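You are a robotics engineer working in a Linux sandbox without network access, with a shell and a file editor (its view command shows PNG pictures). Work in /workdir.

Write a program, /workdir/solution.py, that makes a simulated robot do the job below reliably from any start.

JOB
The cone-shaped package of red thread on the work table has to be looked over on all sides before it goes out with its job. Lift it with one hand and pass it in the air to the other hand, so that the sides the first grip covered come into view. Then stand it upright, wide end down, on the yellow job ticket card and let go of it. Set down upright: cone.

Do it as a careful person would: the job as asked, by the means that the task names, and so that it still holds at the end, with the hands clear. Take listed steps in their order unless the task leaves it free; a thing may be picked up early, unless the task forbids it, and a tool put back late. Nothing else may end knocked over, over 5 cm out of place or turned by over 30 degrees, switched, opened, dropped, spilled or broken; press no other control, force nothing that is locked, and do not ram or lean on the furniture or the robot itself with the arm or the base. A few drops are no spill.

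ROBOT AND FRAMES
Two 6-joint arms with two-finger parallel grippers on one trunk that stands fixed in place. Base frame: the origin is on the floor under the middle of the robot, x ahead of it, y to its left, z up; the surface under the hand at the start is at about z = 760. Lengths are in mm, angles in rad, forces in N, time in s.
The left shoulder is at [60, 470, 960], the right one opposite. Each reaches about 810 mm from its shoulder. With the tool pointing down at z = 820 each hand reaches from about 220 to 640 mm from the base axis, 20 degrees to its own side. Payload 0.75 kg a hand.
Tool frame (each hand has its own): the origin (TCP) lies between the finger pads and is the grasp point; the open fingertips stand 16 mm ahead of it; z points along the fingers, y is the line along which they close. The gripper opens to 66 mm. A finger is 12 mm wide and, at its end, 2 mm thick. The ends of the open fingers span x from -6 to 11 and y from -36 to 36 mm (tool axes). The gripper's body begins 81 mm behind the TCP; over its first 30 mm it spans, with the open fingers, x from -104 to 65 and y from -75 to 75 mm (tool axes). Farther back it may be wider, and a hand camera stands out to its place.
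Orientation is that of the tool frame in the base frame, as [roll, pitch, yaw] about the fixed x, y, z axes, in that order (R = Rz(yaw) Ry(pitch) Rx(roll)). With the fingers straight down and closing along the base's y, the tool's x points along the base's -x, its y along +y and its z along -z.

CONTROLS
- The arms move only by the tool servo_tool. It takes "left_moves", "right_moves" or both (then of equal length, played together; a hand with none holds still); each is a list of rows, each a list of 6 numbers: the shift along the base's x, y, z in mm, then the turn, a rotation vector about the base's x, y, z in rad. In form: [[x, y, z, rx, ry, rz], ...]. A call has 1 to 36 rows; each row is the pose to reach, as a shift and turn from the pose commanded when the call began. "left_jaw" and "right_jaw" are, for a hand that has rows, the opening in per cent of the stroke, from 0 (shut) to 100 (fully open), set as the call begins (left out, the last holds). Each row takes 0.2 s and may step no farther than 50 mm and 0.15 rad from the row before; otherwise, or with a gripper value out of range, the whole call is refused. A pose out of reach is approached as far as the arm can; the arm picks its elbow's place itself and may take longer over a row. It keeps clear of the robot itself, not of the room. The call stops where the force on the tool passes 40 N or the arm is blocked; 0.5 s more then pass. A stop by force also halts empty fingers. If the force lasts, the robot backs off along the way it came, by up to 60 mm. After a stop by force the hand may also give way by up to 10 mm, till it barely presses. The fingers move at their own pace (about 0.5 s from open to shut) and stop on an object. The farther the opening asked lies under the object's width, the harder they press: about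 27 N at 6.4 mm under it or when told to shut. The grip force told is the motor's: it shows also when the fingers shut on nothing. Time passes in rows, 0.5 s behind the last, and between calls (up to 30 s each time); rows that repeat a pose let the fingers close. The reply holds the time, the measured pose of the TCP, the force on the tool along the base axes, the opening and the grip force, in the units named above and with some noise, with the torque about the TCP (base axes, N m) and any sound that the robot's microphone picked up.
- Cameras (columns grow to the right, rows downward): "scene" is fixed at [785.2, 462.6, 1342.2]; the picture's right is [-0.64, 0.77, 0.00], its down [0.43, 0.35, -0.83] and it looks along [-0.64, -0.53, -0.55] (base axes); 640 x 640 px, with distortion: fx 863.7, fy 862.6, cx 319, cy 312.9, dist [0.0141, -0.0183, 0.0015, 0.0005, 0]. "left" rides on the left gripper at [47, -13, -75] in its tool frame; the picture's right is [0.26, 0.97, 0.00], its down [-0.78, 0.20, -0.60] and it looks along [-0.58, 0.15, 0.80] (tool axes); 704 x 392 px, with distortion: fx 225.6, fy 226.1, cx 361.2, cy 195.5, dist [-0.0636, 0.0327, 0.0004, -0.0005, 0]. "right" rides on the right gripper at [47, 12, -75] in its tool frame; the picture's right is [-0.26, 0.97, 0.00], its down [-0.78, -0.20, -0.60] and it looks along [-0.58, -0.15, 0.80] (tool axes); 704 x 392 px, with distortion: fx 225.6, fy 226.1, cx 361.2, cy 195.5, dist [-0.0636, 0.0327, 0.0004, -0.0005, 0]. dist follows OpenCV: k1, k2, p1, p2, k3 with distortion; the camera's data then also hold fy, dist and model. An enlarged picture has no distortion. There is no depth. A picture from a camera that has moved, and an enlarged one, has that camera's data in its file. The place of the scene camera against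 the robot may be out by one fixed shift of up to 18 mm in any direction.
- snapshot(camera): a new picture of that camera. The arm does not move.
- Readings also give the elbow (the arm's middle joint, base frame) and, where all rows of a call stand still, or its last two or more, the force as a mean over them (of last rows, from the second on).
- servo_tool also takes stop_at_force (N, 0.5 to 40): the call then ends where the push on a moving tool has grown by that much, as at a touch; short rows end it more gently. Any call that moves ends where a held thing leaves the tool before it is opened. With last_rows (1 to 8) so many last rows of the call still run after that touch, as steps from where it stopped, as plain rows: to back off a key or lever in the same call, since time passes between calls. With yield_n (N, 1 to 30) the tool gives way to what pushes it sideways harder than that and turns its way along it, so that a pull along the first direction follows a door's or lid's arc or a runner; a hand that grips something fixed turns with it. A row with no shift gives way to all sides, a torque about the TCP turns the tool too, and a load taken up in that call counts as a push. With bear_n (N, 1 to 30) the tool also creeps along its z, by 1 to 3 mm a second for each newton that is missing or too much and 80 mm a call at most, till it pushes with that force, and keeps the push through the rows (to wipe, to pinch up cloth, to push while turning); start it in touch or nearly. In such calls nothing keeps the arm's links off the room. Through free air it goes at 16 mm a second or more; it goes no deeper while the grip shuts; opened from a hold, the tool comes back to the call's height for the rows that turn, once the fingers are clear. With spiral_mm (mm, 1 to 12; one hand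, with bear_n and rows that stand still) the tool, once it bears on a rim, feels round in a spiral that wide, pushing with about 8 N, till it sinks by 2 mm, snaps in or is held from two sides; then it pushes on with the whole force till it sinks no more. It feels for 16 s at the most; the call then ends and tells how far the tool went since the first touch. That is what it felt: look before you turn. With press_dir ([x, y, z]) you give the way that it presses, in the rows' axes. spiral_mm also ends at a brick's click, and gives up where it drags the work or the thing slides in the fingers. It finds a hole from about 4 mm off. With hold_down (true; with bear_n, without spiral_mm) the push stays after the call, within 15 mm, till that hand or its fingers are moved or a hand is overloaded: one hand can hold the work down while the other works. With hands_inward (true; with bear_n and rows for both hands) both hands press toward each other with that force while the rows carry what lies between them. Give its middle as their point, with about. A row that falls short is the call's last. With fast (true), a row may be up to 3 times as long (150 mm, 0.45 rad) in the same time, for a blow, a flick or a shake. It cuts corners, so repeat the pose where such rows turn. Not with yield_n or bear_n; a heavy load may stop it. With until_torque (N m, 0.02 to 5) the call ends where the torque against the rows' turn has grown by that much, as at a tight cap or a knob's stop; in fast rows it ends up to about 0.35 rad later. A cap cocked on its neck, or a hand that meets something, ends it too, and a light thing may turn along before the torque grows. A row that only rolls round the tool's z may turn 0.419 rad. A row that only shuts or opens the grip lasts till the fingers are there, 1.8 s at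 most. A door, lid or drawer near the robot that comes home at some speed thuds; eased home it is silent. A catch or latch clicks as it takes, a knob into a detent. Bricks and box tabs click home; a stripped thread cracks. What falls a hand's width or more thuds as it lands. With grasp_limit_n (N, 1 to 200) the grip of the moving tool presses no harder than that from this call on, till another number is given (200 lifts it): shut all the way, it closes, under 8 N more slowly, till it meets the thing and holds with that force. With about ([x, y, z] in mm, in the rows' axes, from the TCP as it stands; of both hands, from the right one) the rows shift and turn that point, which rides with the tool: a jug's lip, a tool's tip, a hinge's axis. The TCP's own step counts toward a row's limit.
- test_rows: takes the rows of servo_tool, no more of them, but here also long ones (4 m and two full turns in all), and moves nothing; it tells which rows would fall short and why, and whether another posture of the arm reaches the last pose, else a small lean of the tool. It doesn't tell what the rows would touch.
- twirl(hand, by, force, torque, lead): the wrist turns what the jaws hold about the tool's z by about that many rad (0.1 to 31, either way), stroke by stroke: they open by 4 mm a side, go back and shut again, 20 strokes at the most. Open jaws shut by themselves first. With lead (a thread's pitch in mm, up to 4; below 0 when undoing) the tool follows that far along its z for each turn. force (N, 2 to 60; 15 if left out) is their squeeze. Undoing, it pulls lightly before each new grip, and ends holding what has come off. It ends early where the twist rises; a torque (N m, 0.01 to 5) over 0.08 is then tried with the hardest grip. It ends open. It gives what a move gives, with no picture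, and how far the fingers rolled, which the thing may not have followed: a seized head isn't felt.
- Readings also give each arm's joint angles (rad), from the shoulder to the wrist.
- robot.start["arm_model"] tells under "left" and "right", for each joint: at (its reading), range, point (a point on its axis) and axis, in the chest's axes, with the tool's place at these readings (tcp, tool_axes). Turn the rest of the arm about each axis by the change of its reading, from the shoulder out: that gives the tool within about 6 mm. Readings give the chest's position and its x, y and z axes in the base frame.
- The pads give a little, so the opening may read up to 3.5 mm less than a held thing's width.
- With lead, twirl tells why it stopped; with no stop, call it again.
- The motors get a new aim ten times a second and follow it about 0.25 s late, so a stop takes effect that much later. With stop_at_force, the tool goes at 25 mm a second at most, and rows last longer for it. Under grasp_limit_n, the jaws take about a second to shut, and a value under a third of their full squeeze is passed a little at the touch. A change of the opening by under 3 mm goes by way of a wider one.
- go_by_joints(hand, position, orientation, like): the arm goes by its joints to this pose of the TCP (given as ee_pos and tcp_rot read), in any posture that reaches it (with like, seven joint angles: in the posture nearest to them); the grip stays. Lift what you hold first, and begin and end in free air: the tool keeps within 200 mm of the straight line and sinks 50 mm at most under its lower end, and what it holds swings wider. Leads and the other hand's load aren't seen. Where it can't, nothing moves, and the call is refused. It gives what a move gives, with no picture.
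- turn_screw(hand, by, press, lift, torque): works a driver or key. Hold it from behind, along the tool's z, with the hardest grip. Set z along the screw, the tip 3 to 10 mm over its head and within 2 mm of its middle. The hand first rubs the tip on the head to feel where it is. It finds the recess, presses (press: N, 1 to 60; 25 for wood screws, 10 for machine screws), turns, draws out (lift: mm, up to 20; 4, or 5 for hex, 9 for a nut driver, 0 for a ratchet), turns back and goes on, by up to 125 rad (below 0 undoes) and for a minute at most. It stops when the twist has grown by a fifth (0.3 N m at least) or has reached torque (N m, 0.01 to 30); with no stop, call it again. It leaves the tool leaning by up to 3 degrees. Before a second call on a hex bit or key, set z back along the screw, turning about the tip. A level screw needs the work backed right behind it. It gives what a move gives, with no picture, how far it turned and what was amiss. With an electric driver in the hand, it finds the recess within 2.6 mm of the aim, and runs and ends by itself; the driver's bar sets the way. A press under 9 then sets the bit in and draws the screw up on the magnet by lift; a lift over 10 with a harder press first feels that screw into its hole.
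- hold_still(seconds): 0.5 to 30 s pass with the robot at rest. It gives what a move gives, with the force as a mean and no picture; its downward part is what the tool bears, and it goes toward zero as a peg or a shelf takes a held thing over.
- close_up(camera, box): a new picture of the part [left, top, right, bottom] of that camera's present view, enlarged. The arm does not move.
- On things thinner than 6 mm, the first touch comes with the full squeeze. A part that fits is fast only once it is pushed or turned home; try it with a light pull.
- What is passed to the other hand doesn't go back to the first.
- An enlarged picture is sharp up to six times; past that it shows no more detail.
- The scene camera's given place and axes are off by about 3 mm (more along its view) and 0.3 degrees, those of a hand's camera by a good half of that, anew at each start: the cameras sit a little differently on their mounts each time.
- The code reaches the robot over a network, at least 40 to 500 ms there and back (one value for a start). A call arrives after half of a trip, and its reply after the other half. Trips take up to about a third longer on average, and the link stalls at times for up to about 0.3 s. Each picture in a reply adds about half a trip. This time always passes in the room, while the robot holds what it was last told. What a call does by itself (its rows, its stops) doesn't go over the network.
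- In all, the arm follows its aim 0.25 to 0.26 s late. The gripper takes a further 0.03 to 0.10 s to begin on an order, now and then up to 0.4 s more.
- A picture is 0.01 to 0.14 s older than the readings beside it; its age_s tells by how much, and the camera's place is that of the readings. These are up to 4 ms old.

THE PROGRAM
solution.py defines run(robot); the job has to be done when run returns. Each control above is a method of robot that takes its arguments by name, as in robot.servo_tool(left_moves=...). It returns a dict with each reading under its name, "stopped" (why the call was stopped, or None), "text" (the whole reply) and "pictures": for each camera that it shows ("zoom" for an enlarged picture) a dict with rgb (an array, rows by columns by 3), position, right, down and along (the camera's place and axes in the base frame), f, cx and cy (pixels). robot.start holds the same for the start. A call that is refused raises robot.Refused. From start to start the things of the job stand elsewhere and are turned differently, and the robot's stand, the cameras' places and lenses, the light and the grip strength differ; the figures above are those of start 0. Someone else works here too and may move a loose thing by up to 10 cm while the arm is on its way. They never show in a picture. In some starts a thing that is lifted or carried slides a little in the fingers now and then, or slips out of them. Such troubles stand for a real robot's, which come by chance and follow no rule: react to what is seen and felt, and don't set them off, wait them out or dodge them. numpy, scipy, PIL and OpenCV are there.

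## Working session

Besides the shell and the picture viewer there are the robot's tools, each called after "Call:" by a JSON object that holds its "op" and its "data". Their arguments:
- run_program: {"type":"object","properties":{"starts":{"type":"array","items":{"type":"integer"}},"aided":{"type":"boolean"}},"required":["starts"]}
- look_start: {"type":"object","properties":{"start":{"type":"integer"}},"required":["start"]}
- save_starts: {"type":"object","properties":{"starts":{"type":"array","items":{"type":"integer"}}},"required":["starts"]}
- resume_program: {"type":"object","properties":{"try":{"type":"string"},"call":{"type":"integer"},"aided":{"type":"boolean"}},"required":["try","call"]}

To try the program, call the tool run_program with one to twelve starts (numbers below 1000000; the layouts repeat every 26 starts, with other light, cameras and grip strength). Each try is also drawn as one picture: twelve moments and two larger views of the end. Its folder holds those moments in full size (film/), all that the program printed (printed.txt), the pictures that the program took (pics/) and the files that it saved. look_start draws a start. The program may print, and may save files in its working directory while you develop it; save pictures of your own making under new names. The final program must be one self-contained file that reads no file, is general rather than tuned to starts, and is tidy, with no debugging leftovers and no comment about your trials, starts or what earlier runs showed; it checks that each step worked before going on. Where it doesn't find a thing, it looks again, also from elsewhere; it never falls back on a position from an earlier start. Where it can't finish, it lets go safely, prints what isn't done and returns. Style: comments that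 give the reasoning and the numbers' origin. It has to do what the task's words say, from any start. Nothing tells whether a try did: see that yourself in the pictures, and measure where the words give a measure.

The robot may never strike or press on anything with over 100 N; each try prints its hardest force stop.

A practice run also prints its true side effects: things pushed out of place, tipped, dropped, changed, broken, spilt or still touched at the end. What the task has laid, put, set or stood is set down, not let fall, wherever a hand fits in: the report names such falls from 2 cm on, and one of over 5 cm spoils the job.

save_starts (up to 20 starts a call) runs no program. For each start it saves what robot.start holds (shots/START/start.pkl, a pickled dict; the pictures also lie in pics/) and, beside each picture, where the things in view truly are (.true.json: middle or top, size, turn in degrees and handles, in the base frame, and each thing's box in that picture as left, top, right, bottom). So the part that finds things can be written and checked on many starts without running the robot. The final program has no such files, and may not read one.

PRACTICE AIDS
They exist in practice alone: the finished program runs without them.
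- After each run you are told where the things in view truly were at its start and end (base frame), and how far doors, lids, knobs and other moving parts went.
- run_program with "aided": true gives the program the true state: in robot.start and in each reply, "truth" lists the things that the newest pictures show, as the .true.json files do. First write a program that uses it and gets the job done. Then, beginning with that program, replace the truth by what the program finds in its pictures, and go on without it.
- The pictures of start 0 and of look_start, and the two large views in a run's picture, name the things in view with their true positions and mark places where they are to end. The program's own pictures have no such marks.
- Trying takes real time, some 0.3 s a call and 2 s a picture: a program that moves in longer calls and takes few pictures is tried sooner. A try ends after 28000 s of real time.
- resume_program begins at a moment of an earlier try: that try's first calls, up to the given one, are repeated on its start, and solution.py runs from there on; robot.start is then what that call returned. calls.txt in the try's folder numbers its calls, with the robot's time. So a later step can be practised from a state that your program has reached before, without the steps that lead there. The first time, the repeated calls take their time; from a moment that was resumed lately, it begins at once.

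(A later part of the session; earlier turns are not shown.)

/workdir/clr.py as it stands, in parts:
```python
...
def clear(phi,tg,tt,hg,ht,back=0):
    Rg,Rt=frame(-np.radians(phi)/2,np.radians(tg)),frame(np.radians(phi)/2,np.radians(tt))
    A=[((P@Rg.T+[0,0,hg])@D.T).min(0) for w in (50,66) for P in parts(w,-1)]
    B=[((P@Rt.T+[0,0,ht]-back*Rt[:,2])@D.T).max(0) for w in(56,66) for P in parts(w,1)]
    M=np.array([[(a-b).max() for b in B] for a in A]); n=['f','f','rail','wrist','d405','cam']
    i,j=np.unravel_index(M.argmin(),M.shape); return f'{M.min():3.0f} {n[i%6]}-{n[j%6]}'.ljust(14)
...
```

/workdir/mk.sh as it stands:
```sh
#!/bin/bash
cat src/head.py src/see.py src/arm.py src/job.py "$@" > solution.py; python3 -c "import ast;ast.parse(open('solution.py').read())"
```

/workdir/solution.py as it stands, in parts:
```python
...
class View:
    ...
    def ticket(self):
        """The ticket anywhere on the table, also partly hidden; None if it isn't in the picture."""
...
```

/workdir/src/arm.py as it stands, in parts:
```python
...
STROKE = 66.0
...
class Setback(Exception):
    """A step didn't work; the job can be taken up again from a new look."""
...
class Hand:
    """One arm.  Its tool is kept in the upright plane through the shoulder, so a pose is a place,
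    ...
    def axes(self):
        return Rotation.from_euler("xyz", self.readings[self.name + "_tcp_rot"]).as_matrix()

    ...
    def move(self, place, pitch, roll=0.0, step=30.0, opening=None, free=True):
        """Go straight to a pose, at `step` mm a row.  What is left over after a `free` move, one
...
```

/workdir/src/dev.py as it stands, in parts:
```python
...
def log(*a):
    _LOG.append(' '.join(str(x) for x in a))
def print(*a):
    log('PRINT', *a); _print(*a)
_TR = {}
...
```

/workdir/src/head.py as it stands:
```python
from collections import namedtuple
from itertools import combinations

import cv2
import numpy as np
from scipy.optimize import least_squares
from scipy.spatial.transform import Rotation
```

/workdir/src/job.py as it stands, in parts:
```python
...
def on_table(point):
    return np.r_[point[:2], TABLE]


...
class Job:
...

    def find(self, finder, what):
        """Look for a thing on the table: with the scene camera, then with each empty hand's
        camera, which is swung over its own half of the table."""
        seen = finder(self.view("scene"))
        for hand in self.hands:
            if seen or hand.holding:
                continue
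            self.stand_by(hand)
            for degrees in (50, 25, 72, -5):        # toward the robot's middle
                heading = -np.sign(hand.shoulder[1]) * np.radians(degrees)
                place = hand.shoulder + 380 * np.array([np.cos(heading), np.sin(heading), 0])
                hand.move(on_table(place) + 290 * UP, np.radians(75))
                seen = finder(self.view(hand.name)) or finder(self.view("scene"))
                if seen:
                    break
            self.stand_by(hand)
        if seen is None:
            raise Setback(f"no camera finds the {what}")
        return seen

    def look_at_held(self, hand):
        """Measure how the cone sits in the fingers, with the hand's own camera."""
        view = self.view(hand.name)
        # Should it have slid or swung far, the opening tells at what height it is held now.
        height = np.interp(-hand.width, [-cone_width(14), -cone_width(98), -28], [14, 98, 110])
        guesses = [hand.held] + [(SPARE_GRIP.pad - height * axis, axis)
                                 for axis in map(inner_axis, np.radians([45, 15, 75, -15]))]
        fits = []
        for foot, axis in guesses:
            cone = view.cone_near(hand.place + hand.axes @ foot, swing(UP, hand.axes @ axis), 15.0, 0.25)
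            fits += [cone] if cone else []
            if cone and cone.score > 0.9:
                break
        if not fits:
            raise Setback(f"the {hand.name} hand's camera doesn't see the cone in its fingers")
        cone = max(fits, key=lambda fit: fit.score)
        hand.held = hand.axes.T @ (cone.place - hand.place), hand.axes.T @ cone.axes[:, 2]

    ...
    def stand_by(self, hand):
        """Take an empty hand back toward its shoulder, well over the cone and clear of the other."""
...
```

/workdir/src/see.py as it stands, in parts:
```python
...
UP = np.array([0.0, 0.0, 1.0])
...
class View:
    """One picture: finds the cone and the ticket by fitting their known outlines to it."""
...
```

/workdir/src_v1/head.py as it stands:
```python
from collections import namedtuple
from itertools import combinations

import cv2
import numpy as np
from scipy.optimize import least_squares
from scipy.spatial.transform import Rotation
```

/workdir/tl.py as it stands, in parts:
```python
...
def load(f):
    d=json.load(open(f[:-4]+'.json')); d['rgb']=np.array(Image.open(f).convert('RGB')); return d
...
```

```bash
cd /workdir; python3 - <<'EOF'
import re
s = open('src/job.py').read()
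old = s[s.index("    def find(self, finder, what):"):s.index("    def look_at_held(self, hand):")]
new = '''    def find(self, finder, what):
        """Look for a thing on the table: with the scene camera, then with each empty hand's
        camera, which is swung over its own half of the table.  A hand is out by degrees, which
        is 45 mm at 450: so the search goes on till it sees the thing from nearer than that."""
        best = finder(self.view("scene"))
        nearest = 0.0 if best else np.inf
        for hand in self.hands:
            if nearest < 450 or hand.holding:
                continue
            self.stand_by(hand)
            for degrees in (50, 25, 72, -5):        # toward the robot's middle
                heading = -np.sign(hand.shoulder[1]) * np.radians(degrees)
                place = hand.shoulder + 380 * np.array([np.cos(heading), np.sin(heading), 0])
                hand.move(on_table(place) + 290 * UP, np.radians(75))
                for camera in hand.name, "scene":   # the arm may have hidden it from the scene camera
                    view = self.view(camera)
                    seen = finder(view)
                    far = np.linalg.norm(seen.place - view.eye) * (camera != "scene") if seen else np.inf
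                    if far < nearest:
                        best, nearest = seen, far
                if nearest < 450:
                    break
            self.stand_by(hand)
        if best is None:
            raise Setback(f"no camera finds the {what}")
        return best

'''
s = s.replace(old, new)
open('src/job.py', 'w').write(s)
EOF
cat tsee.py; python3 tsee.py 2>&1 | tail -40
```

```text
import pickle,json,time
exec(open('src/head.py').read()+open('src/see.py').read())
np.set_printoptions(precision=1,suppress=True,linewidth=200)
for i in range(26):
    s=pickle.load(open(f'shots/{i}/start.pkl','rb'))
    T={t['name']:t for t in json.load(open(f'shots/{i}/pics/000_scene.true.json'))['things']}
    c0=np.array(T['cone of thread']['centre'][:2]+[760]); t0=np.array(T['job ticket']['centre'])
    o=f'{i:2d}'; t=time.time()
    for c in ['scene','left','right']:
        v=View(s['pictures'][c],c=='scene'); a=v.cone_on_table(); b=v.ticket()
        o+=f' |{c[0]} '+(f'{(a.place-c0).round().astype(int)} {np.degrees(angle(a.axes[:,2],UP)):.0f} {a.score:.2f} {a.share:.1f}' if a else '-')+' T '+(f'{(b.place-t0).round().astype(int)} {b.score:.2f} {b.share:.1f}' if b else '-')
    print(o,f'{time.time()-t:.1f}s')
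 0 |s [ 7 -2  2] 0 0.96 1.0 T [10  0  7] 0.97 1.0 |l [  8  16 -13] 2 0.95 0.8 T [  9  17 -14] 0.95 0.8 |r [5 7 7] 3 0.94 0.6 T [-2  7  6] 0.98 1.0 0.2s
 1 |s [ 2 -2  1] 0 0.92 1.0 T [-4 -5  7] 0.98 1.0 |l - T - |r - T [-2  7  5] 0.97 0.7 0.2s
 2 |s [-8 -5  3] 1 0.95 1.0 T [-7 -5  5] 0.98 1.0 |l [ -2 -16  -3] 5 0.90 0.7 T [ 10 -17  17] 0.96 0.7 |r - T [  6 -15  -2] 0.97 1.0 0.2s
 3 |s [1 6 2] 0 0.95 1.0 T [3 6 6] 0.97 1.0 |l - T - |r [  0  -2 -11] 1 0.93 1.0 T [ 3 -3 -5] 0.98 0.9 0.3s
 4 |s [-7  8 -2] 0 0.95 1.0 T [-7  2  2] 0.98 1.0 |l [-22  13  -3] 5 0.88 0.9 T [-27  12 -12] 0.95 1.0 |r [ 8 -1 -3] 1 0.95 0.9 T [-7 -7 -2] 0.95 1.0 0.9s
 5 |s [-12  -7  -1] 0 0.96 1.0 T [-11  -6   1] 0.97 1.0 |l [-1 -4 -2] 1 0.88 0.9 T [-10  -8   1] 0.97 0.7 |r [  8  -4 -13] 4 0.93 1.0 T [13 -1  3] 0.96 1.0 0.7s
 6 |s [-10  10  -8] 0 0.92 1.0 T [-3  3  3] 0.98 1.0 |l [ -7 -22   4] 4 0.92 1.0 T [-11 -21  12] 0.95 0.9 |r [-10  -1  -7] 1 0.96 0.8 T [-7 -1 -5] 0.98 0.9 0.3s
 7 |s [-6 18 -5] 0 0.93 1.0 T [-3  7  4] 0.99 1.0 |l [  4 -26 -13] 3 0.88 0.9 T [-14 -25   9] 0.96 0.6 |r - T [ -9 -39  -2] 0.97 1.0 0.6s
 8 |s [7 9 5] 0 0.95 1.0 T [8 5 8] 0.97 1.0 |l [11 -2 -1] 2 0.90 0.9 T [ 6 -2  0] 0.98 0.8 |r - T [-13  -5  -4] 0.97 1.0 0.5s
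 9 |s [ 7  2 -3] 0 0.93 1.0 T [10 -1  1] 0.97 1.0 |l [-11 -12   3] 3 0.92 1.0 T - |r [ 18 -14 -17] 4 0.92 1.0 T [ 14 -17   1] 0.96 1.0 0.3s
10 |s [ 1 -2 -2] 0 0.95 1.0 T [4 2 3] 0.97 1.0 |l - T - |r - T [6 8 4] 0.97 0.9 0.5s
11 |s [ -1 -13   2] 0 0.95 1.0 T [  2 -10   7] 0.97 1.0 |l [  3 -21  -1] 2 0.90 0.9 T [ -6 -29   7] 0.96 0.5 |r - T [ -5 -19  -8] 0.96 1.0 0.5s
12 |s [-11   4  -4] 0 0.95 0.9 T [-10   5  -1] 0.97 1.0 |l [14 15 -2] 3 0.89 0.9 T [24 12 -9] 0.96 0.7 |r - T [12  8  1] 0.98 1.0 1.0s
13 |s [-16  15  -5] 0 0.93 1.0 T [-13   7   3] 0.97 1.0 |l [ -1   5 -12] 2 0.88 0.9 T [ 7  3 -1] 0.97 0.8 |r - T [-20  13  -2] 0.96 1.0 0.6s
14 |s [ 6 -3 -1] 0 0.95 1.0 T [ 7 -2  1] 0.99 1.0 |l [-27 -16 -10] 5 0.88 0.9 T [-41 -17   1] 0.96 1.0 |r - T [-12  -6  -6] 0.97 1.0 0.6s
15 |s [ 2  7 -2] 0 0.93 1.0 T [6 6 4] 0.98 1.0 |l [-20  -6  -5] 6 0.92 1.0 T [-6  0  4] 0.96 0.9 |r - T [11 -2  9] 0.97 1.0 0.5s
16 |s [ 7  8 -5] 0 0.93 1.0 T [ 1  7 -1] 0.98 1.0 |l - T [-1 -3  1] 0.96 0.9 |r - T [-7 -8 -8] 0.96 0.5 0.7s
17 |s [-18  11 -10] 0 0.88 0.9 T [-8  7  3] 0.96 1.0 |l - T - |r - T [  0 -12   3] 0.96 1.0 0.4s
18 |s [-4 -8  2] 0 0.95 1.0 T [  1 -11   7] 0.98 1.0 |l [10 15 -7] 4 0.89 0.9 T [ -5  11 -13] 0.96 0.8 |r - T [-11  15   1] 0.97 1.0 0.7s
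19 |s [-4 -8  1] 0 0.95 1.0 T [-2 -6  6] 0.96 1.0 |l [ -9 -11 -15] 3 0.88 0.9 T - |r - T [ 0 -4 -6] 0.99 1.0 0.6s
20 |s [ 6 -5  6] 0 0.96 1.0 T [ 8 -3  9] 0.97 1.0 |l - T - |r [ -5  11 -14] 6 0.92 0.7 T - 0.2s
21 |s [ 6 -5  3] 0 0.94 1.0 T [ 7 -5  3] 0.97 1.0 |l [ -5 -29  -8] 4 0.87 0.9 T - |r - T [17 14 11] 0.95 1.0 0.6s
22 |s [ 5 10 -2] 0 0.94 1.0 T [ 7 11  3] 0.99 1.0 |l [19 15 -5] 3 0.93 0.8 T - |r [ -9  -6 -12] 3 0.93 1.0 T [-10 -10 -11] 0.93 0.5 0.3s
23 |s [-8 -3 -3] 0 0.95 1.0 T [-3 -8  3] 0.99 1.0 |l [10  0  1] 3 0.94 0.7 T [13  0 -1] 0.98 0.6 |r [-4  1  4] 4 0.95 1.0 T [-10  -1  -2] 0.97 0.8 0.2s
24 |s [-15  -3  -4] 0 0.91 0.9 T [-11   0   9] 0.98 1.0 |l [12  7 -5] 2 0.90 0.9 T [-17   8 -14] 0.97 1.0 |r [-19  15   9] 3 0.95 0.8 T [-15  13  -3] 0.98 1.0 0.3s
25 |s [ -9 -14   2] 1 0.92 1.0 T [ -5 -12  11] 0.96 1.0 |l [10 -2  3] 2 0.91 1.0 T [20 -2 11] 0.98 0.8 |r [ 2 -8 -2] 4 0.93 1.0 T [-15  -8  -1] 0.97 1.0 0.3s
```

```bash
cd /workdir; python3 - <<'EOF'
s = open('src/head.py').read()
doc = '''"""Pass a cone of red thread from one hand to the other and stand it on the yellow job ticket.

1. The cone and the ticket are found by their colours, and placed by fitting their outlines.
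2. One hand takes the cone by its top, steering by its own camera, and holds it out in the air.
3. The other takes it lower down and from another side; only then does the first let go.
4. The second hand stands it on the ticket while the first watches, and both draw back.

Each step is checked by the jaws' opening or by a picture.  After a setback (the cone was moved,
has slid in the fingers or has fallen) the job is taken up again from how things then stand.
Lengths are in mm and angles in rad, in the base frame unless said otherwise.
"""
'''
if not s.startswith('"""'):
    open('src/head.py', 'w').write(doc + s)
EOF
./mk.sh; head -20 solution.py; wc solution.py; awk 'length>105' solution.py | head -30
```

```text
"""Pass a cone of red thread from one hand to the other and stand it on the yellow job ticket.

1. The cone and the ticket are found by their colours, and placed by fitting their outlines.
2. One hand takes the cone by its top, steering by its own camera, and holds it out in the air.
3. The other takes it lower down and from another side; only then does the first let go.
4. The second hand stands it on the ticket while the first watches, and both draw back.

Each step is checked by the jaws' opening or by a picture.  After a setback (the cone was moved,
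has slid in the fingers or has fallen) the job is taken up again from how things then stand.
Lengths are in mm and angles in rad, in the base frame unless said otherwise.
"""
from collections import namedtuple
from itertools import combinations

import cv2
import numpy as np
from scipy.optimize import least_squares
from scipy.spatial.transform import Rotation

# ----------------------------------------------------------------------------- the things
  846  5499 43729 solution.py
        count = int(max(np.linalg.norm((goal - start)[:3]) / step, np.abs(goal - start)[3:].sum() / 0.11))
        while grip.pitch > 0.3 and any(hand.spare_reach(p + grip.height * UP, grip.pitch) < 22 for p in points):
                hand.move(*hand.pose_for(*hand.held, foot + way + 15 * UP, swing(axis, wanted) @ told_axis),
```

Call:
{"op": "run_program", "data": {"starts": [26,27,28,29,30,31]}}

```text
start 26: the program ran to its end; ended at 66 s after 54 calls; force stops 0; side effects: none; picture: runs/014_start26/film.png
truly, at the start (base frame, mm): cone of thread middle [456.0, 152.0, 818.0], turned -16.0 degrees; job ticket middle [408.0, 27.0, 760.0], turned -167.0 degrees; collar pattern middle [651.0, 290.0, 760.0], turned 91.0 degrees; placket pattern middle [725.0, 260.0, 760.0], turned 87.0 degrees; patch pocket pattern middle [695.0, 65.0, 760.0], turned 94.0 degrees; pattern weight middle [660.0, 465.0, 780.0], turned 170.0 degrees
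truly, at the end (base frame, mm): cone of thread middle [407.0, 29.0, 819.0], turned -20.0 degrees; job ticket middle [408.0, 28.0, 760.0], turned -167.0 degrees; collar pattern middle [651.0, 290.0, 760.0], turned 91.0 degrees
truly, parts that move: tare key slides from 0 (shut) to 2 (open) mm: -0 at the start, -0 to -0 on the way, -0 at the end
Done: the cone has changed hands in the air and stands on the ticket.

start 27: the program ran to its end; ended at 79 s after 54 calls; force stops 0; side effects: none; picture: runs/014_start27/film.png
truly, at the start (base frame, mm): cone of thread middle [518.0, 41.0, 818.0], turned -123.0 degrees; job ticket middle [473.0, -114.0, 760.0], turned -133.0 degrees; collar pattern middle [601.0, 240.0, 760.0], turned 91.0 degrees; patch pocket pattern middle [645.0, 15.0, 760.0], turned 94.0 degrees; placket pattern middle [675.0, 210.0, 760.0], turned 87.0 degrees
truly, at the end (base frame, mm): cone of thread middle [474.0, -111.0, 819.0], turned -136.0 degrees; job ticket middle [474.0, -113.0, 760.0], turned -133.0 degrees; collar pattern middle [601.0, 240.0, 760.0], turned 91.0 degrees; pattern weight middle [610.0, 415.0, 780.0], turned 170.0 degrees; placket pattern middle [675.0, 210.0, 760.0], turned 87.0 degrees
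truly, parts that move: tare key slides from 0 (shut) to 2 (open) mm: -0 at the start, -0 to -0 on the way, -0 at the end; scale power key slides from 0 (shut) to 2 (open) mm: -0 at the start, -0 to -0 on the way, -0 at the end
Done: the cone has changed hands in the air and stands on the ticket.

start 28: the program ran to its end; ended at 77 s after 68 calls; force stops 0; side effects: none; picture: runs/014_start28/film.png
truly, at the start (base frame, mm): cone of thread middle [534.0, 157.0, 818.0], turned -32.0 degrees; job ticket middle [501.0, -37.0, 760.0], turned -38.0 degrees; collar pattern middle [601.0, 290.0, 760.0], turned 91.0 degrees; patch pocket pattern middle [645.0, 65.0, 760.0], turned 94.0 degrees; placket pattern middle [675.0, 260.0, 760.0], turned 87.0 degrees
truly, at the end (base frame, mm): cone of thread middle [501.0, -35.0, 819.0], turned -49.0 degrees; job ticket middle [502.0, -36.0, 760.0], turned -38.0 degrees; collar pattern middle [601.0, 290.0, 760.0], turned 91.0 degrees; patch pocket pattern middle [645.0, 65.0, 760.0], turned 94.0 degrees; placket pattern middle [675.0, 260.0, 760.0], turned 87.0 degrees
truly, parts that move: tare key slides from 0 (shut) to 2 (open) mm: -0 at the start, -0 to -0 on the way, -0 at the end; scale power key slides from 0 (shut) to 2 (open) mm: -0 at the start, -0 to -0 on the way, -0 at the end
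Setback: the cone isn't where it was.
Done: the cone has changed hands in the air and stands on the ticket.

start 29: the program ran to its end; ended at 76 s after 52 calls; force stops 0; side effects: none; picture: runs/014_start29/film.png
truly, at the start (base frame, mm): cone of thread middle [391.0, 136.0, 818.0], turned 117.0 degrees; job ticket middle [454.0, -46.0, 760.0], turned 46.0 degrees; patch pocket pattern middle [645.0, 115.0, 760.0], turned 94.0 degrees; collar pattern middle [601.0, 340.0, 760.0], turned 91.0 degrees
truly, at the end (base frame, mm): cone of thread middle [456.0, -44.0, 819.0], turned 113.0 degrees; job ticket middle [456.0, -45.0, 760.0], turned 46.0 degrees; collar pattern middle [601.0, 340.0, 760.0], turned 91.0 degrees; patch pocket pattern middle [645.0, 115.0, 760.0], turned 94.0 degrees
truly, parts that move: tare key slides from 0 (shut) to 2 (open) mm: -0 at the start, -0 to -0 on the way, -0 at the end
Done: the cone has changed hands in the air and stands on the ticket.

start 30: the program ran to its end; ended at 87 s after 57 calls; force stops 0; side effects: none; picture: runs/014_start30/film.png
truly, at the start (base frame, mm): cone of thread middle [380.0, 152.0, 818.0], turned 162.0 degrees; job ticket middle [447.0, -87.0, 760.0], turned -56.0 degrees; collar pattern middle [601.0, 340.0, 760.0], turned 91.0 degrees; patch pocket pattern middle [645.0, 115.0, 760.0], turned 94.0 degrees; placket pattern middle [675.0, 310.0, 760.0], turned 87.0 degrees
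truly, at the end (base frame, mm): cone of thread middle [447.0, -83.0, 819.0], turned 152.0 degrees; job ticket middle [448.0, -85.0, 760.0], turned -56.0 degrees; collar pattern middle [601.0, 340.0, 760.0], turned 91.0 degrees; patch pocket pattern middle [645.0, 115.0, 760.0], turned 94.0 degrees
truly, parts that move: tare key slides from 0 (shut) to 2 (open) mm: -0 at the start, -0 to -0 on the way, -0 at the end
Done: the cone has changed hands in the air and stands on the ticket.

start 31: the program ran to its end; ended at 86 s after 74 calls; force stops 0; side effects: none; picture: runs/014_start31/film.png
truly, at the start (base frame, mm): cone of thread middle [390.0, 151.0, 818.0], turned 174.0 degrees; job ticket middle [505.0, -40.0, 760.0], turned -162.0 degrees; collar pattern middle [601.0, 290.0, 760.0], turned 91.0 degrees; placket pattern middle [675.0, 260.0, 760.0], turned 87.0 degrees; pattern weight middle [610.0, 465.0, 780.0], turned 170.0 degrees
truly, at the end (base frame, mm): cone of thread middle [507.0, -38.0, 819.0], turned 165.0 degrees; job ticket middle [507.0, -38.0, 760.0], turned -162.0 degrees; collar pattern middle [601.0, 290.0, 760.0], turned 91.0 degrees; patch pocket pattern middle [645.0, 65.0, 760.0], turned 94.0 degrees; placket pattern middle [675.0, 260.0, 760.0], turned 87.0 degrees
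truly, parts that move: tare key slides from 0 (shut) to 2 (open) mm: -0 at the start, -0 to -0 on the way, -0 at the end
Setback: the cone has slipped out of the left hand.
Done: the cone has changed hands in the air and stands on the ticket.
```

View /workdir/runs/014_start31/film.png

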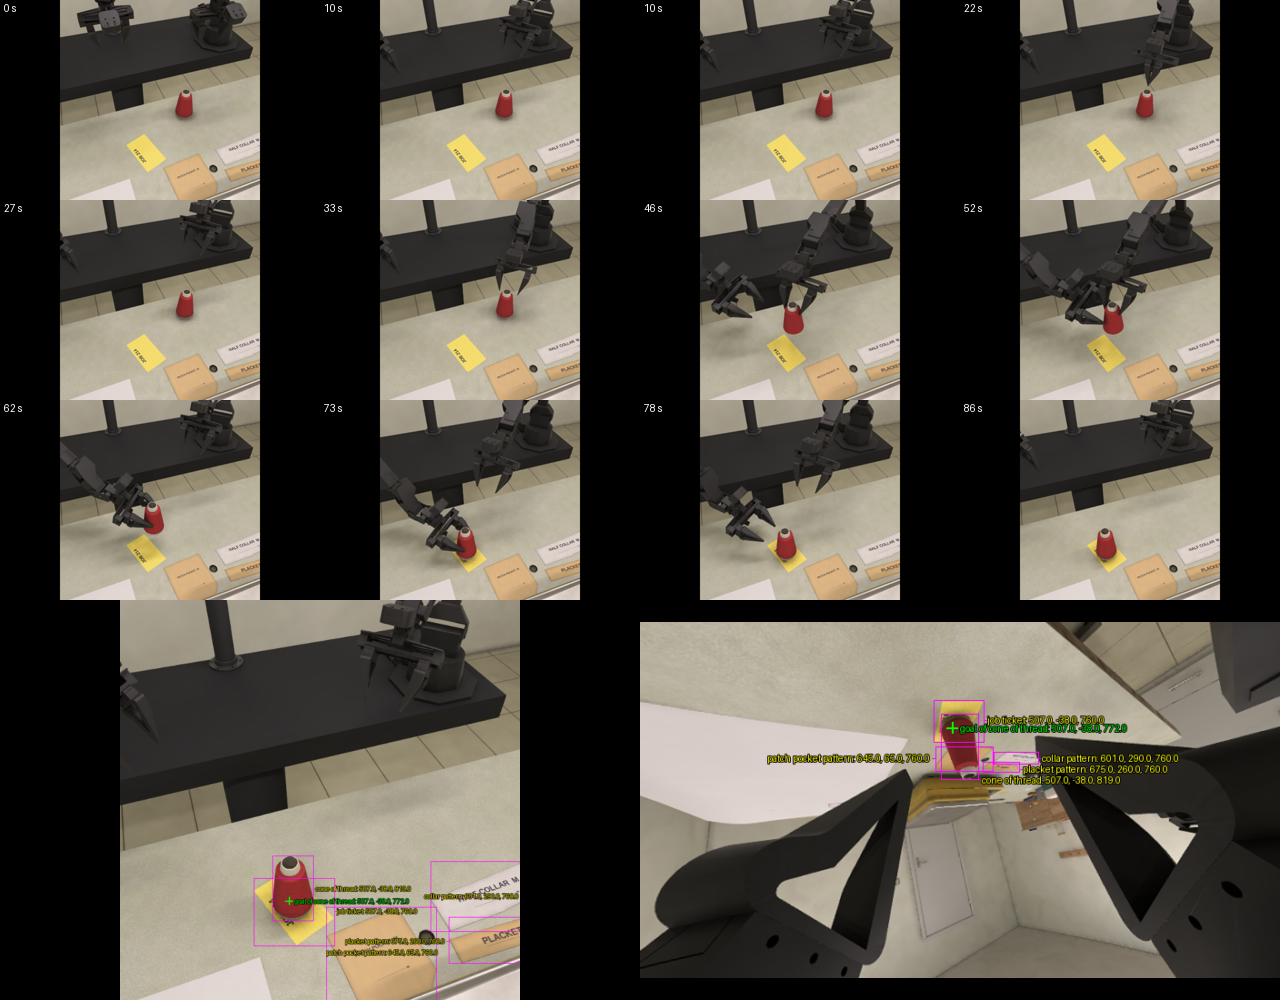

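```bash
cd /workdir; cp solution.py /workdir/good_014.py; cat runs/014_start31/calls.txt | cut -c1-220 | head -50
```

```text
1 0.8 s go_by_joints
2 4.3 s servo_tool
3 5.1 s go_by_joints
4 9.4 s servo_tool
5 9.5 s snapshot
6 9.7 s snapshot
7 11.1 s servo_tool
8 11.2 s snapshot
9 12.5 s servo_tool
10 12.6 s snapshot
11 14.6 s servo_tool
12 14.7 s snapshot
13 16.2 s servo_tool
14 16.4 s snapshot
15 17.9 s servo_tool
16 18.1 s snapshot
17 19.8 s servo_tool
18 21.9 s servo_tool
19 23.9 s servo_tool
20 24.8 s go_by_joints
21 26.2 s servo_tool
22 26.4 s snapshot
23 26.6 s snapshot
24 27.9 s servo_tool
25 28.1 s snapshot
26 29.4 s servo_tool
27 29.6 s snapshot
28 31.5 s servo_tool
29 31.6 s snapshot
30 33.4 s servo_tool
31 33.5 s snapshot
32 34.8 s servo_tool
33 35.0 s snapshot
34 36.7 s servo_tool
35 38.9 s servo_tool
36 39.0 s snapshot
37 42.4 s servo_tool
38 42.5 s snapshot
39 46.2 s servo_tool
40 46.3 s snapshot
41 47.9 s servo_tool
42 48.0 s snapshot
43 49.9 s servo_tool
44 50.1 s snapshot
45 51.7 s servo_tool
46 51.8 s snapshot
47 53.3 s servo_tool
48 53.5 s snapshot
49 55.2 s servo_tool
50 56.8 s servo_tool
```

```bash
cd /workdir; cat > src/inj_drop.py <<'EOF'

# dev: the second hand loses the cone once, at a chance moment after the pass
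_play0 = Hand.play
_D = {}
_attempt0 = Job.attempt
def _at(self):
    if not hasattr(self, 'seen_once'):
        self.seen_once = True
        _D.clear(); _D['job'] = self
        _D['left'] = int(abs(self.readings['left_ee_pos'][0] * 10 + SEED)) % 3
    _attempt0(self)
Job.attempt = _at
def _play(self, aims, opening=None):
    job = _D.get('job')
    if job and job.passed and self is job.taker and self.holding and opening is None and 'done' not in _D:
        if _D['left'] == 0:
            _D['done'] = True
            log('INJECT DROP')
            k = len(aims) // 2
            if k: _play0(self, aims[:k])
            held, self.held = self.held, None
            _play0(self, aims[k:k + 3], STROKE)
            _play0(self, aims[k + 3:] + [aims[-1]] * 2, 0)
            raise Setback("the cone has slipped out (injected)")
        _D['left'] -= 1
    _play0(self, aims, opening)
Hand.play = _play
_cot = View.cone_on_table
def _cot2(self):
    s = _cot(self)
    log('       on table', s and (s.place, np.degrees([np.arctan2(s.axes[1,2], s.axes[0,2]), np.arcsin(s.axes[2,2])]), s.place + 58.5 * s.axes[:,2], round(s.score, 2), round(s.share, 2)), _TR.get('c'))
    return s
View.cone_on_table = _cot2
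SEED = 0
EOF
./mk.sh src/dev.py src/inj_drop.py; python3 - <<'EOF'
import json
for i in range(26):
    T={t['name']:t for t in json.load(open(f'/workdir/shots/{i}/pics/000_scene.true.json'))['things']}
    print(i, T['cone of thread']['centre'], T['job ticket']['centre'])
EOF
```

```text
0 [456.0, 152.0, 818.0] [408.0, 27.0, 760.0]
1 [518.0, 41.0, 818.0] [473.0, -114.0, 760.0]
2 [534.0, 157.0, 818.0] [501.0, -37.0, 760.0]
3 [391.0, 136.0, 818.0] [454.0, -46.0, 760.0]
4 [380.0, 152.0, 818.0] [447.0, -87.0, 760.0]
5 [390.0, 151.0, 818.0] [505.0, -40.0, 760.0]
6 [415.0, 68.0, 818.0] [446.0, -45.0, 760.0]
7 [586.0, 176.0, 818.0] [508.0, -184.0, 760.0]
8 [454.0, 140.0, 818.0] [423.0, -96.0, 760.0]
9 [403.0, 112.0, 818.0] [518.0, -32.0, 761.0]
10 [464.0, 107.0, 818.0] [548.0, -15.0, 760.0]
11 [398.0, 73.0, 818.0] [492.0, -287.0, 760.0]
12 [484.0, 163.0, 818.0] [375.0, -130.0, 760.0]
13 [495.0, 160.0, 818.0] [460.0, -116.0, 760.0]
14 [447.0, 102.0, 818.0] [475.0, -92.0, 760.0]
15 [446.0, 189.0, 818.0] [503.0, -18.0, 760.0]
16 [467.0, -284.0, 818.0] [342.0, -211.0, 760.0]
17 [612.0, 246.0, 818.0] [546.0, -184.0, 760.0]
18 [419.0, 109.0, 818.0] [513.0, -92.0, 760.0]
19 [466.0, 127.0, 818.0] [550.0, -173.0, 760.0]
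20 [445.0, 98.0, 818.0] [550.0, -14.0, 760.0]
21 [440.0, 191.0, 818.0] [478.0, -159.0, 760.0]
22 [430.0, 37.0, 818.0] [567.0, -156.0, 760.0]
23 [412.0, 145.0, 818.0] [450.0, 7.0, 760.0]
24 [429.0, 191.0, 818.0] [421.0, -169.0, 760.0]
25 [452.0, 99.0, 818.0] [435.0, -95.0, 760.0]
```

Call:
{"op": "run_program", "data": {"starts": [16,1,7,12,20,24], "aided": true}}

```text
start 16: the program ran to its end; ended at 287 s after 241 calls; force stops 0; side effects: cone red tipped; cone red on the floor; cone red was dropped, not set down; picture: runs/015_start16/film.png
truly, at the start (base frame, mm): cone of thread middle [467.0, -284.0, 818.0], turned -171.0 degrees; job ticket middle [342.0, -211.0, 760.0], turned -165.0 degrees; patch pocket pattern middle [502.0, -410.0, 760.0], turned 49.0 degrees; eraser middle [562.0, -654.0, 766.0], turned 125.0 degrees; steel weighing pan middle [706.0, -552.0, 864.0], turned 45.0 degrees; placket pattern middle [661.0, -293.0, 760.0], turned 42.0 degrees; collar pattern middle [630.0, -220.0, 760.0], turned 46.0 degrees; bench scale middle [738.0, -520.0, 812.0], turned 45.0 degrees
truly, at the end (base frame, mm): cone of thread middle [467.0, -34.0, 28.0], turned 124.0 degrees; job ticket middle [327.0, -179.0, 760.0], turned -170.0 degrees; patch pocket pattern middle [502.0, -410.0, 760.0], turned 49.0 degrees; collar pattern middle [630.0, -220.0, 760.0], turned 46.0 degrees; placket pattern middle [661.0, -293.0, 760.0], turned 42.0 degrees
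truly, parts that move: tare key slides from 0 (shut) to 2 (open) mm: -0 at the start, -0 to -0 on the way, -0 at the end
Setback: the cone has slipped out (injected).
Setback: no camera finds the cone.
Setback: no camera finds the cone.
Setback: no camera finds the cone.
Setback: no camera finds the cone.
Setback: no camera finds the cone.
Setback: no camera finds the cone.
Setback: no camera finds the cone.
Not done: standing the cone on the ticket.

start 1: the program ran to its end; ended at 163 s after 130 calls; force stops 0; side effects: none; picture: runs/015_start1/film.png
truly, at the start (base frame, mm): cone of thread middle [518.0, 41.0, 818.0], turned -123.0 degrees; job ticket middle [473.0, -114.0, 760.0], turned -133.0 degrees; pencil middle [620.0, 658.0, 845.0], turned 90.0 degrees; pen pot middle [620.0, 635.0, 809.0], turned 90.0 degrees; cuff pattern middle [635.0, 820.0, 764.0], turned 99.0 degrees; pattern tray middle [740.0, 825.0, 792.0], turned 90.0 degrees; pattern weight middle [605.0, 500.0, 780.0], turned -150.0 degrees; electric pencil sharpener middle [749.0, 635.0, 807.0], turned 90.0 degrees; patch pocket pattern middle [645.0, 15.0, 760.0], turned 94.0 degrees
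truly, at the end (base frame, mm): cone of thread middle [506.0, -93.0, 819.0], turned -138.0 degrees; job ticket middle [504.0, -94.0, 760.0], turned -136.0 degrees; collar pattern middle [601.0, 240.0, 760.0], turned 91.0 degrees; pattern weight middle [610.0, 415.0, 780.0], turned 170.0 degrees; placket pattern middle [675.0, 210.0, 760.0], turned 87.0 degrees
truly, parts that move: tare key slides from 0 (shut) to 2 (open) mm: -0 at the start, -0 to -0 on the way, -0 at the end; scale power key slides from 0 (shut) to 2 (open) mm: -0 at the start, -0 to -0 on the way, -0 at the end
Setback: the cone has slipped out of the left hand.
Setback: the cone has slipped out (injected).
Setback: the cone has slipped out of the right hand.
Setback: the cone has slipped out of the right hand.
Done: the cone has changed hands in the air and stands on the ticket.

start 7: the program ran to its end; ended at 123 s after 99 calls; force stops 0; side effects: none; picture: runs/015_start7/film.png
truly, at the start (base frame, mm): cone of thread middle [586.0, 176.0, 818.0], turned 70.0 degrees; job ticket middle [508.0, -184.0, 760.0], turned 122.0 degrees; collar pattern middle [651.0, 190.0, 760.0], turned 91.0 degrees
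truly, at the end (base frame, mm): cone of thread middle [501.0, -185.0, 819.0], turned 33.0 degrees; job ticket middle [502.0, -184.0, 760.0], turned 123.0 degrees; collar pattern middle [651.0, 190.0, 760.0], turned 91.0 degrees
truly, parts that move: tare key slides from 0 (shut) to 2 (open) mm: -0 at the start, -0 to -0 on the way, -0 at the end; scale power key slides from 0 (shut) to 2 (open) mm: -0 at the start, -0 to -0 on the way, -0 at the end
Setback: the cone isn't where it was.
Setback: the cone has slipped out (injected).
Done: the cone has changed hands in the air and stands on the ticket.

start 12: the program ran to its end; ended at 127 s after 96 calls; force stops 0; side effects: none; picture: runs/015_start12/film.png
truly, at the start (base frame, mm): cone of thread middle [484.0, 163.0, 818.0], turned 92.0 degrees; job ticket middle [375.0, -130.0, 760.0], turned 100.0 degrees; collar pattern middle [601.0, 140.0, 760.0], turned 91.0 degrees; pattern weight middle [610.0, 315.0, 780.0], turned 170.0 degrees; pattern weight middle [605.0, 400.0, 780.0], turned -150.0 degrees; patch pocket pattern middle [645.0, -85.0, 760.0], turned 94.0 degrees; placket pattern middle [675.0, 110.0, 760.0], turned 87.0 degrees; pattern weight middle [695.0, 300.0, 780.0], turned 90.0 degrees
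truly, at the end (base frame, mm): cone of thread middle [364.0, -146.0, 819.0], turned 129.0 degrees; job ticket middle [363.0, -147.0, 760.0], turned 103.0 degrees; collar pattern middle [601.0, 140.0, 760.0], turned 91.0 degrees; pattern weight middle [610.0, 315.0, 780.0], turned 170.0 degrees; pattern weight middle [605.0, 400.0, 780.0], turned -150.0 degrees; patch pocket pattern middle [645.0, -85.0, 760.0], turned 94.0 degrees
truly, parts that move: tare key slides from 0 (shut) to 2 (open) mm: -0 at the start, -0 to -0 on the way, -0 at the end; scale power key slides from 0 (shut) to 2 (open) mm: -0 at the start, -0 to -0 on the way, -0 at the end
Setback: the cone has slipped out (injected).
Done: the cone has changed hands in the air and stands on the ticket.

start 20: the program ran to its end; ended at 147 s after 130 calls; force stops 0; side effects: none; picture: runs/015_start20/film.png
truly, at the start (base frame, mm): cone of thread middle [445.0, 98.0, 818.0], turned 31.0 degrees; job ticket middle [550.0, -14.0, 760.0], turned -172.0 degrees; collar pattern middle [651.0, 240.0, 760.0], turned 91.0 degrees; pattern weight middle [660.0, 415.0, 780.0], turned 170.0 degrees
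truly, at the end (base frame, mm): cone of thread middle [535.0, -25.0, 819.0], turned 24.0 degrees; job ticket middle [534.0, -28.0, 760.0], turned -172.0 degrees; collar pattern middle [651.0, 240.0, 760.0], turned 91.0 degrees
truly, parts that move: tare key slides from 0 (shut) to 2 (open) mm: -0 at the start, -0 to -0 on the way, -0 at the end; scale power key slides from 0 (shut) to 2 (open) mm: -0 at the start, -0 to -0 on the way, -0 at the end
Setback: the cone has slipped out of the left hand.
Setback: the cone has slipped out of the left hand.
Setback: the cone has slipped out of the left hand.
Setback: the cone has slipped out (injected).
Done: the cone has changed hands in the air and stands on the ticket.

start 24: the program ran to its end; ended at 111 s after 102 calls; force stops 0; side effects: none; picture: runs/015_start24/film.png
truly, at the start (base frame, mm): cone of thread middle [429.0, 191.0, 818.0], turned -82.0 degrees; job ticket middle [421.0, -169.0, 760.0], turned -88.0 degrees; collar pattern middle [601.0, 240.0, 760.0], turned 91.0 degrees; patch pocket pattern middle [645.0, 15.0, 760.0], turned 94.0 degrees; placket pattern middle [675.0, 210.0, 760.0], turned 87.0 degrees
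truly, at the end (base frame, mm): cone of thread middle [433.0, -174.0, 819.0], turned -113.0 degrees; job ticket middle [433.0, -177.0, 760.0], turned -89.0 degrees; collar pattern middle [601.0, 240.0, 760.0], turned 91.0 degrees; pattern weight middle [610.0, 415.0, 780.0], turned 170.0 degrees
truly, parts that move: tare key slides from 0 (shut) to 2 (open) mm: -0 at the start, -0 to -0 on the way, -0 at the end
Setback: the cone has slipped out (injected).
Setback: the cone has slipped out of the right hand.
Done: the cone has changed hands in the air and stands on the ticket.
```

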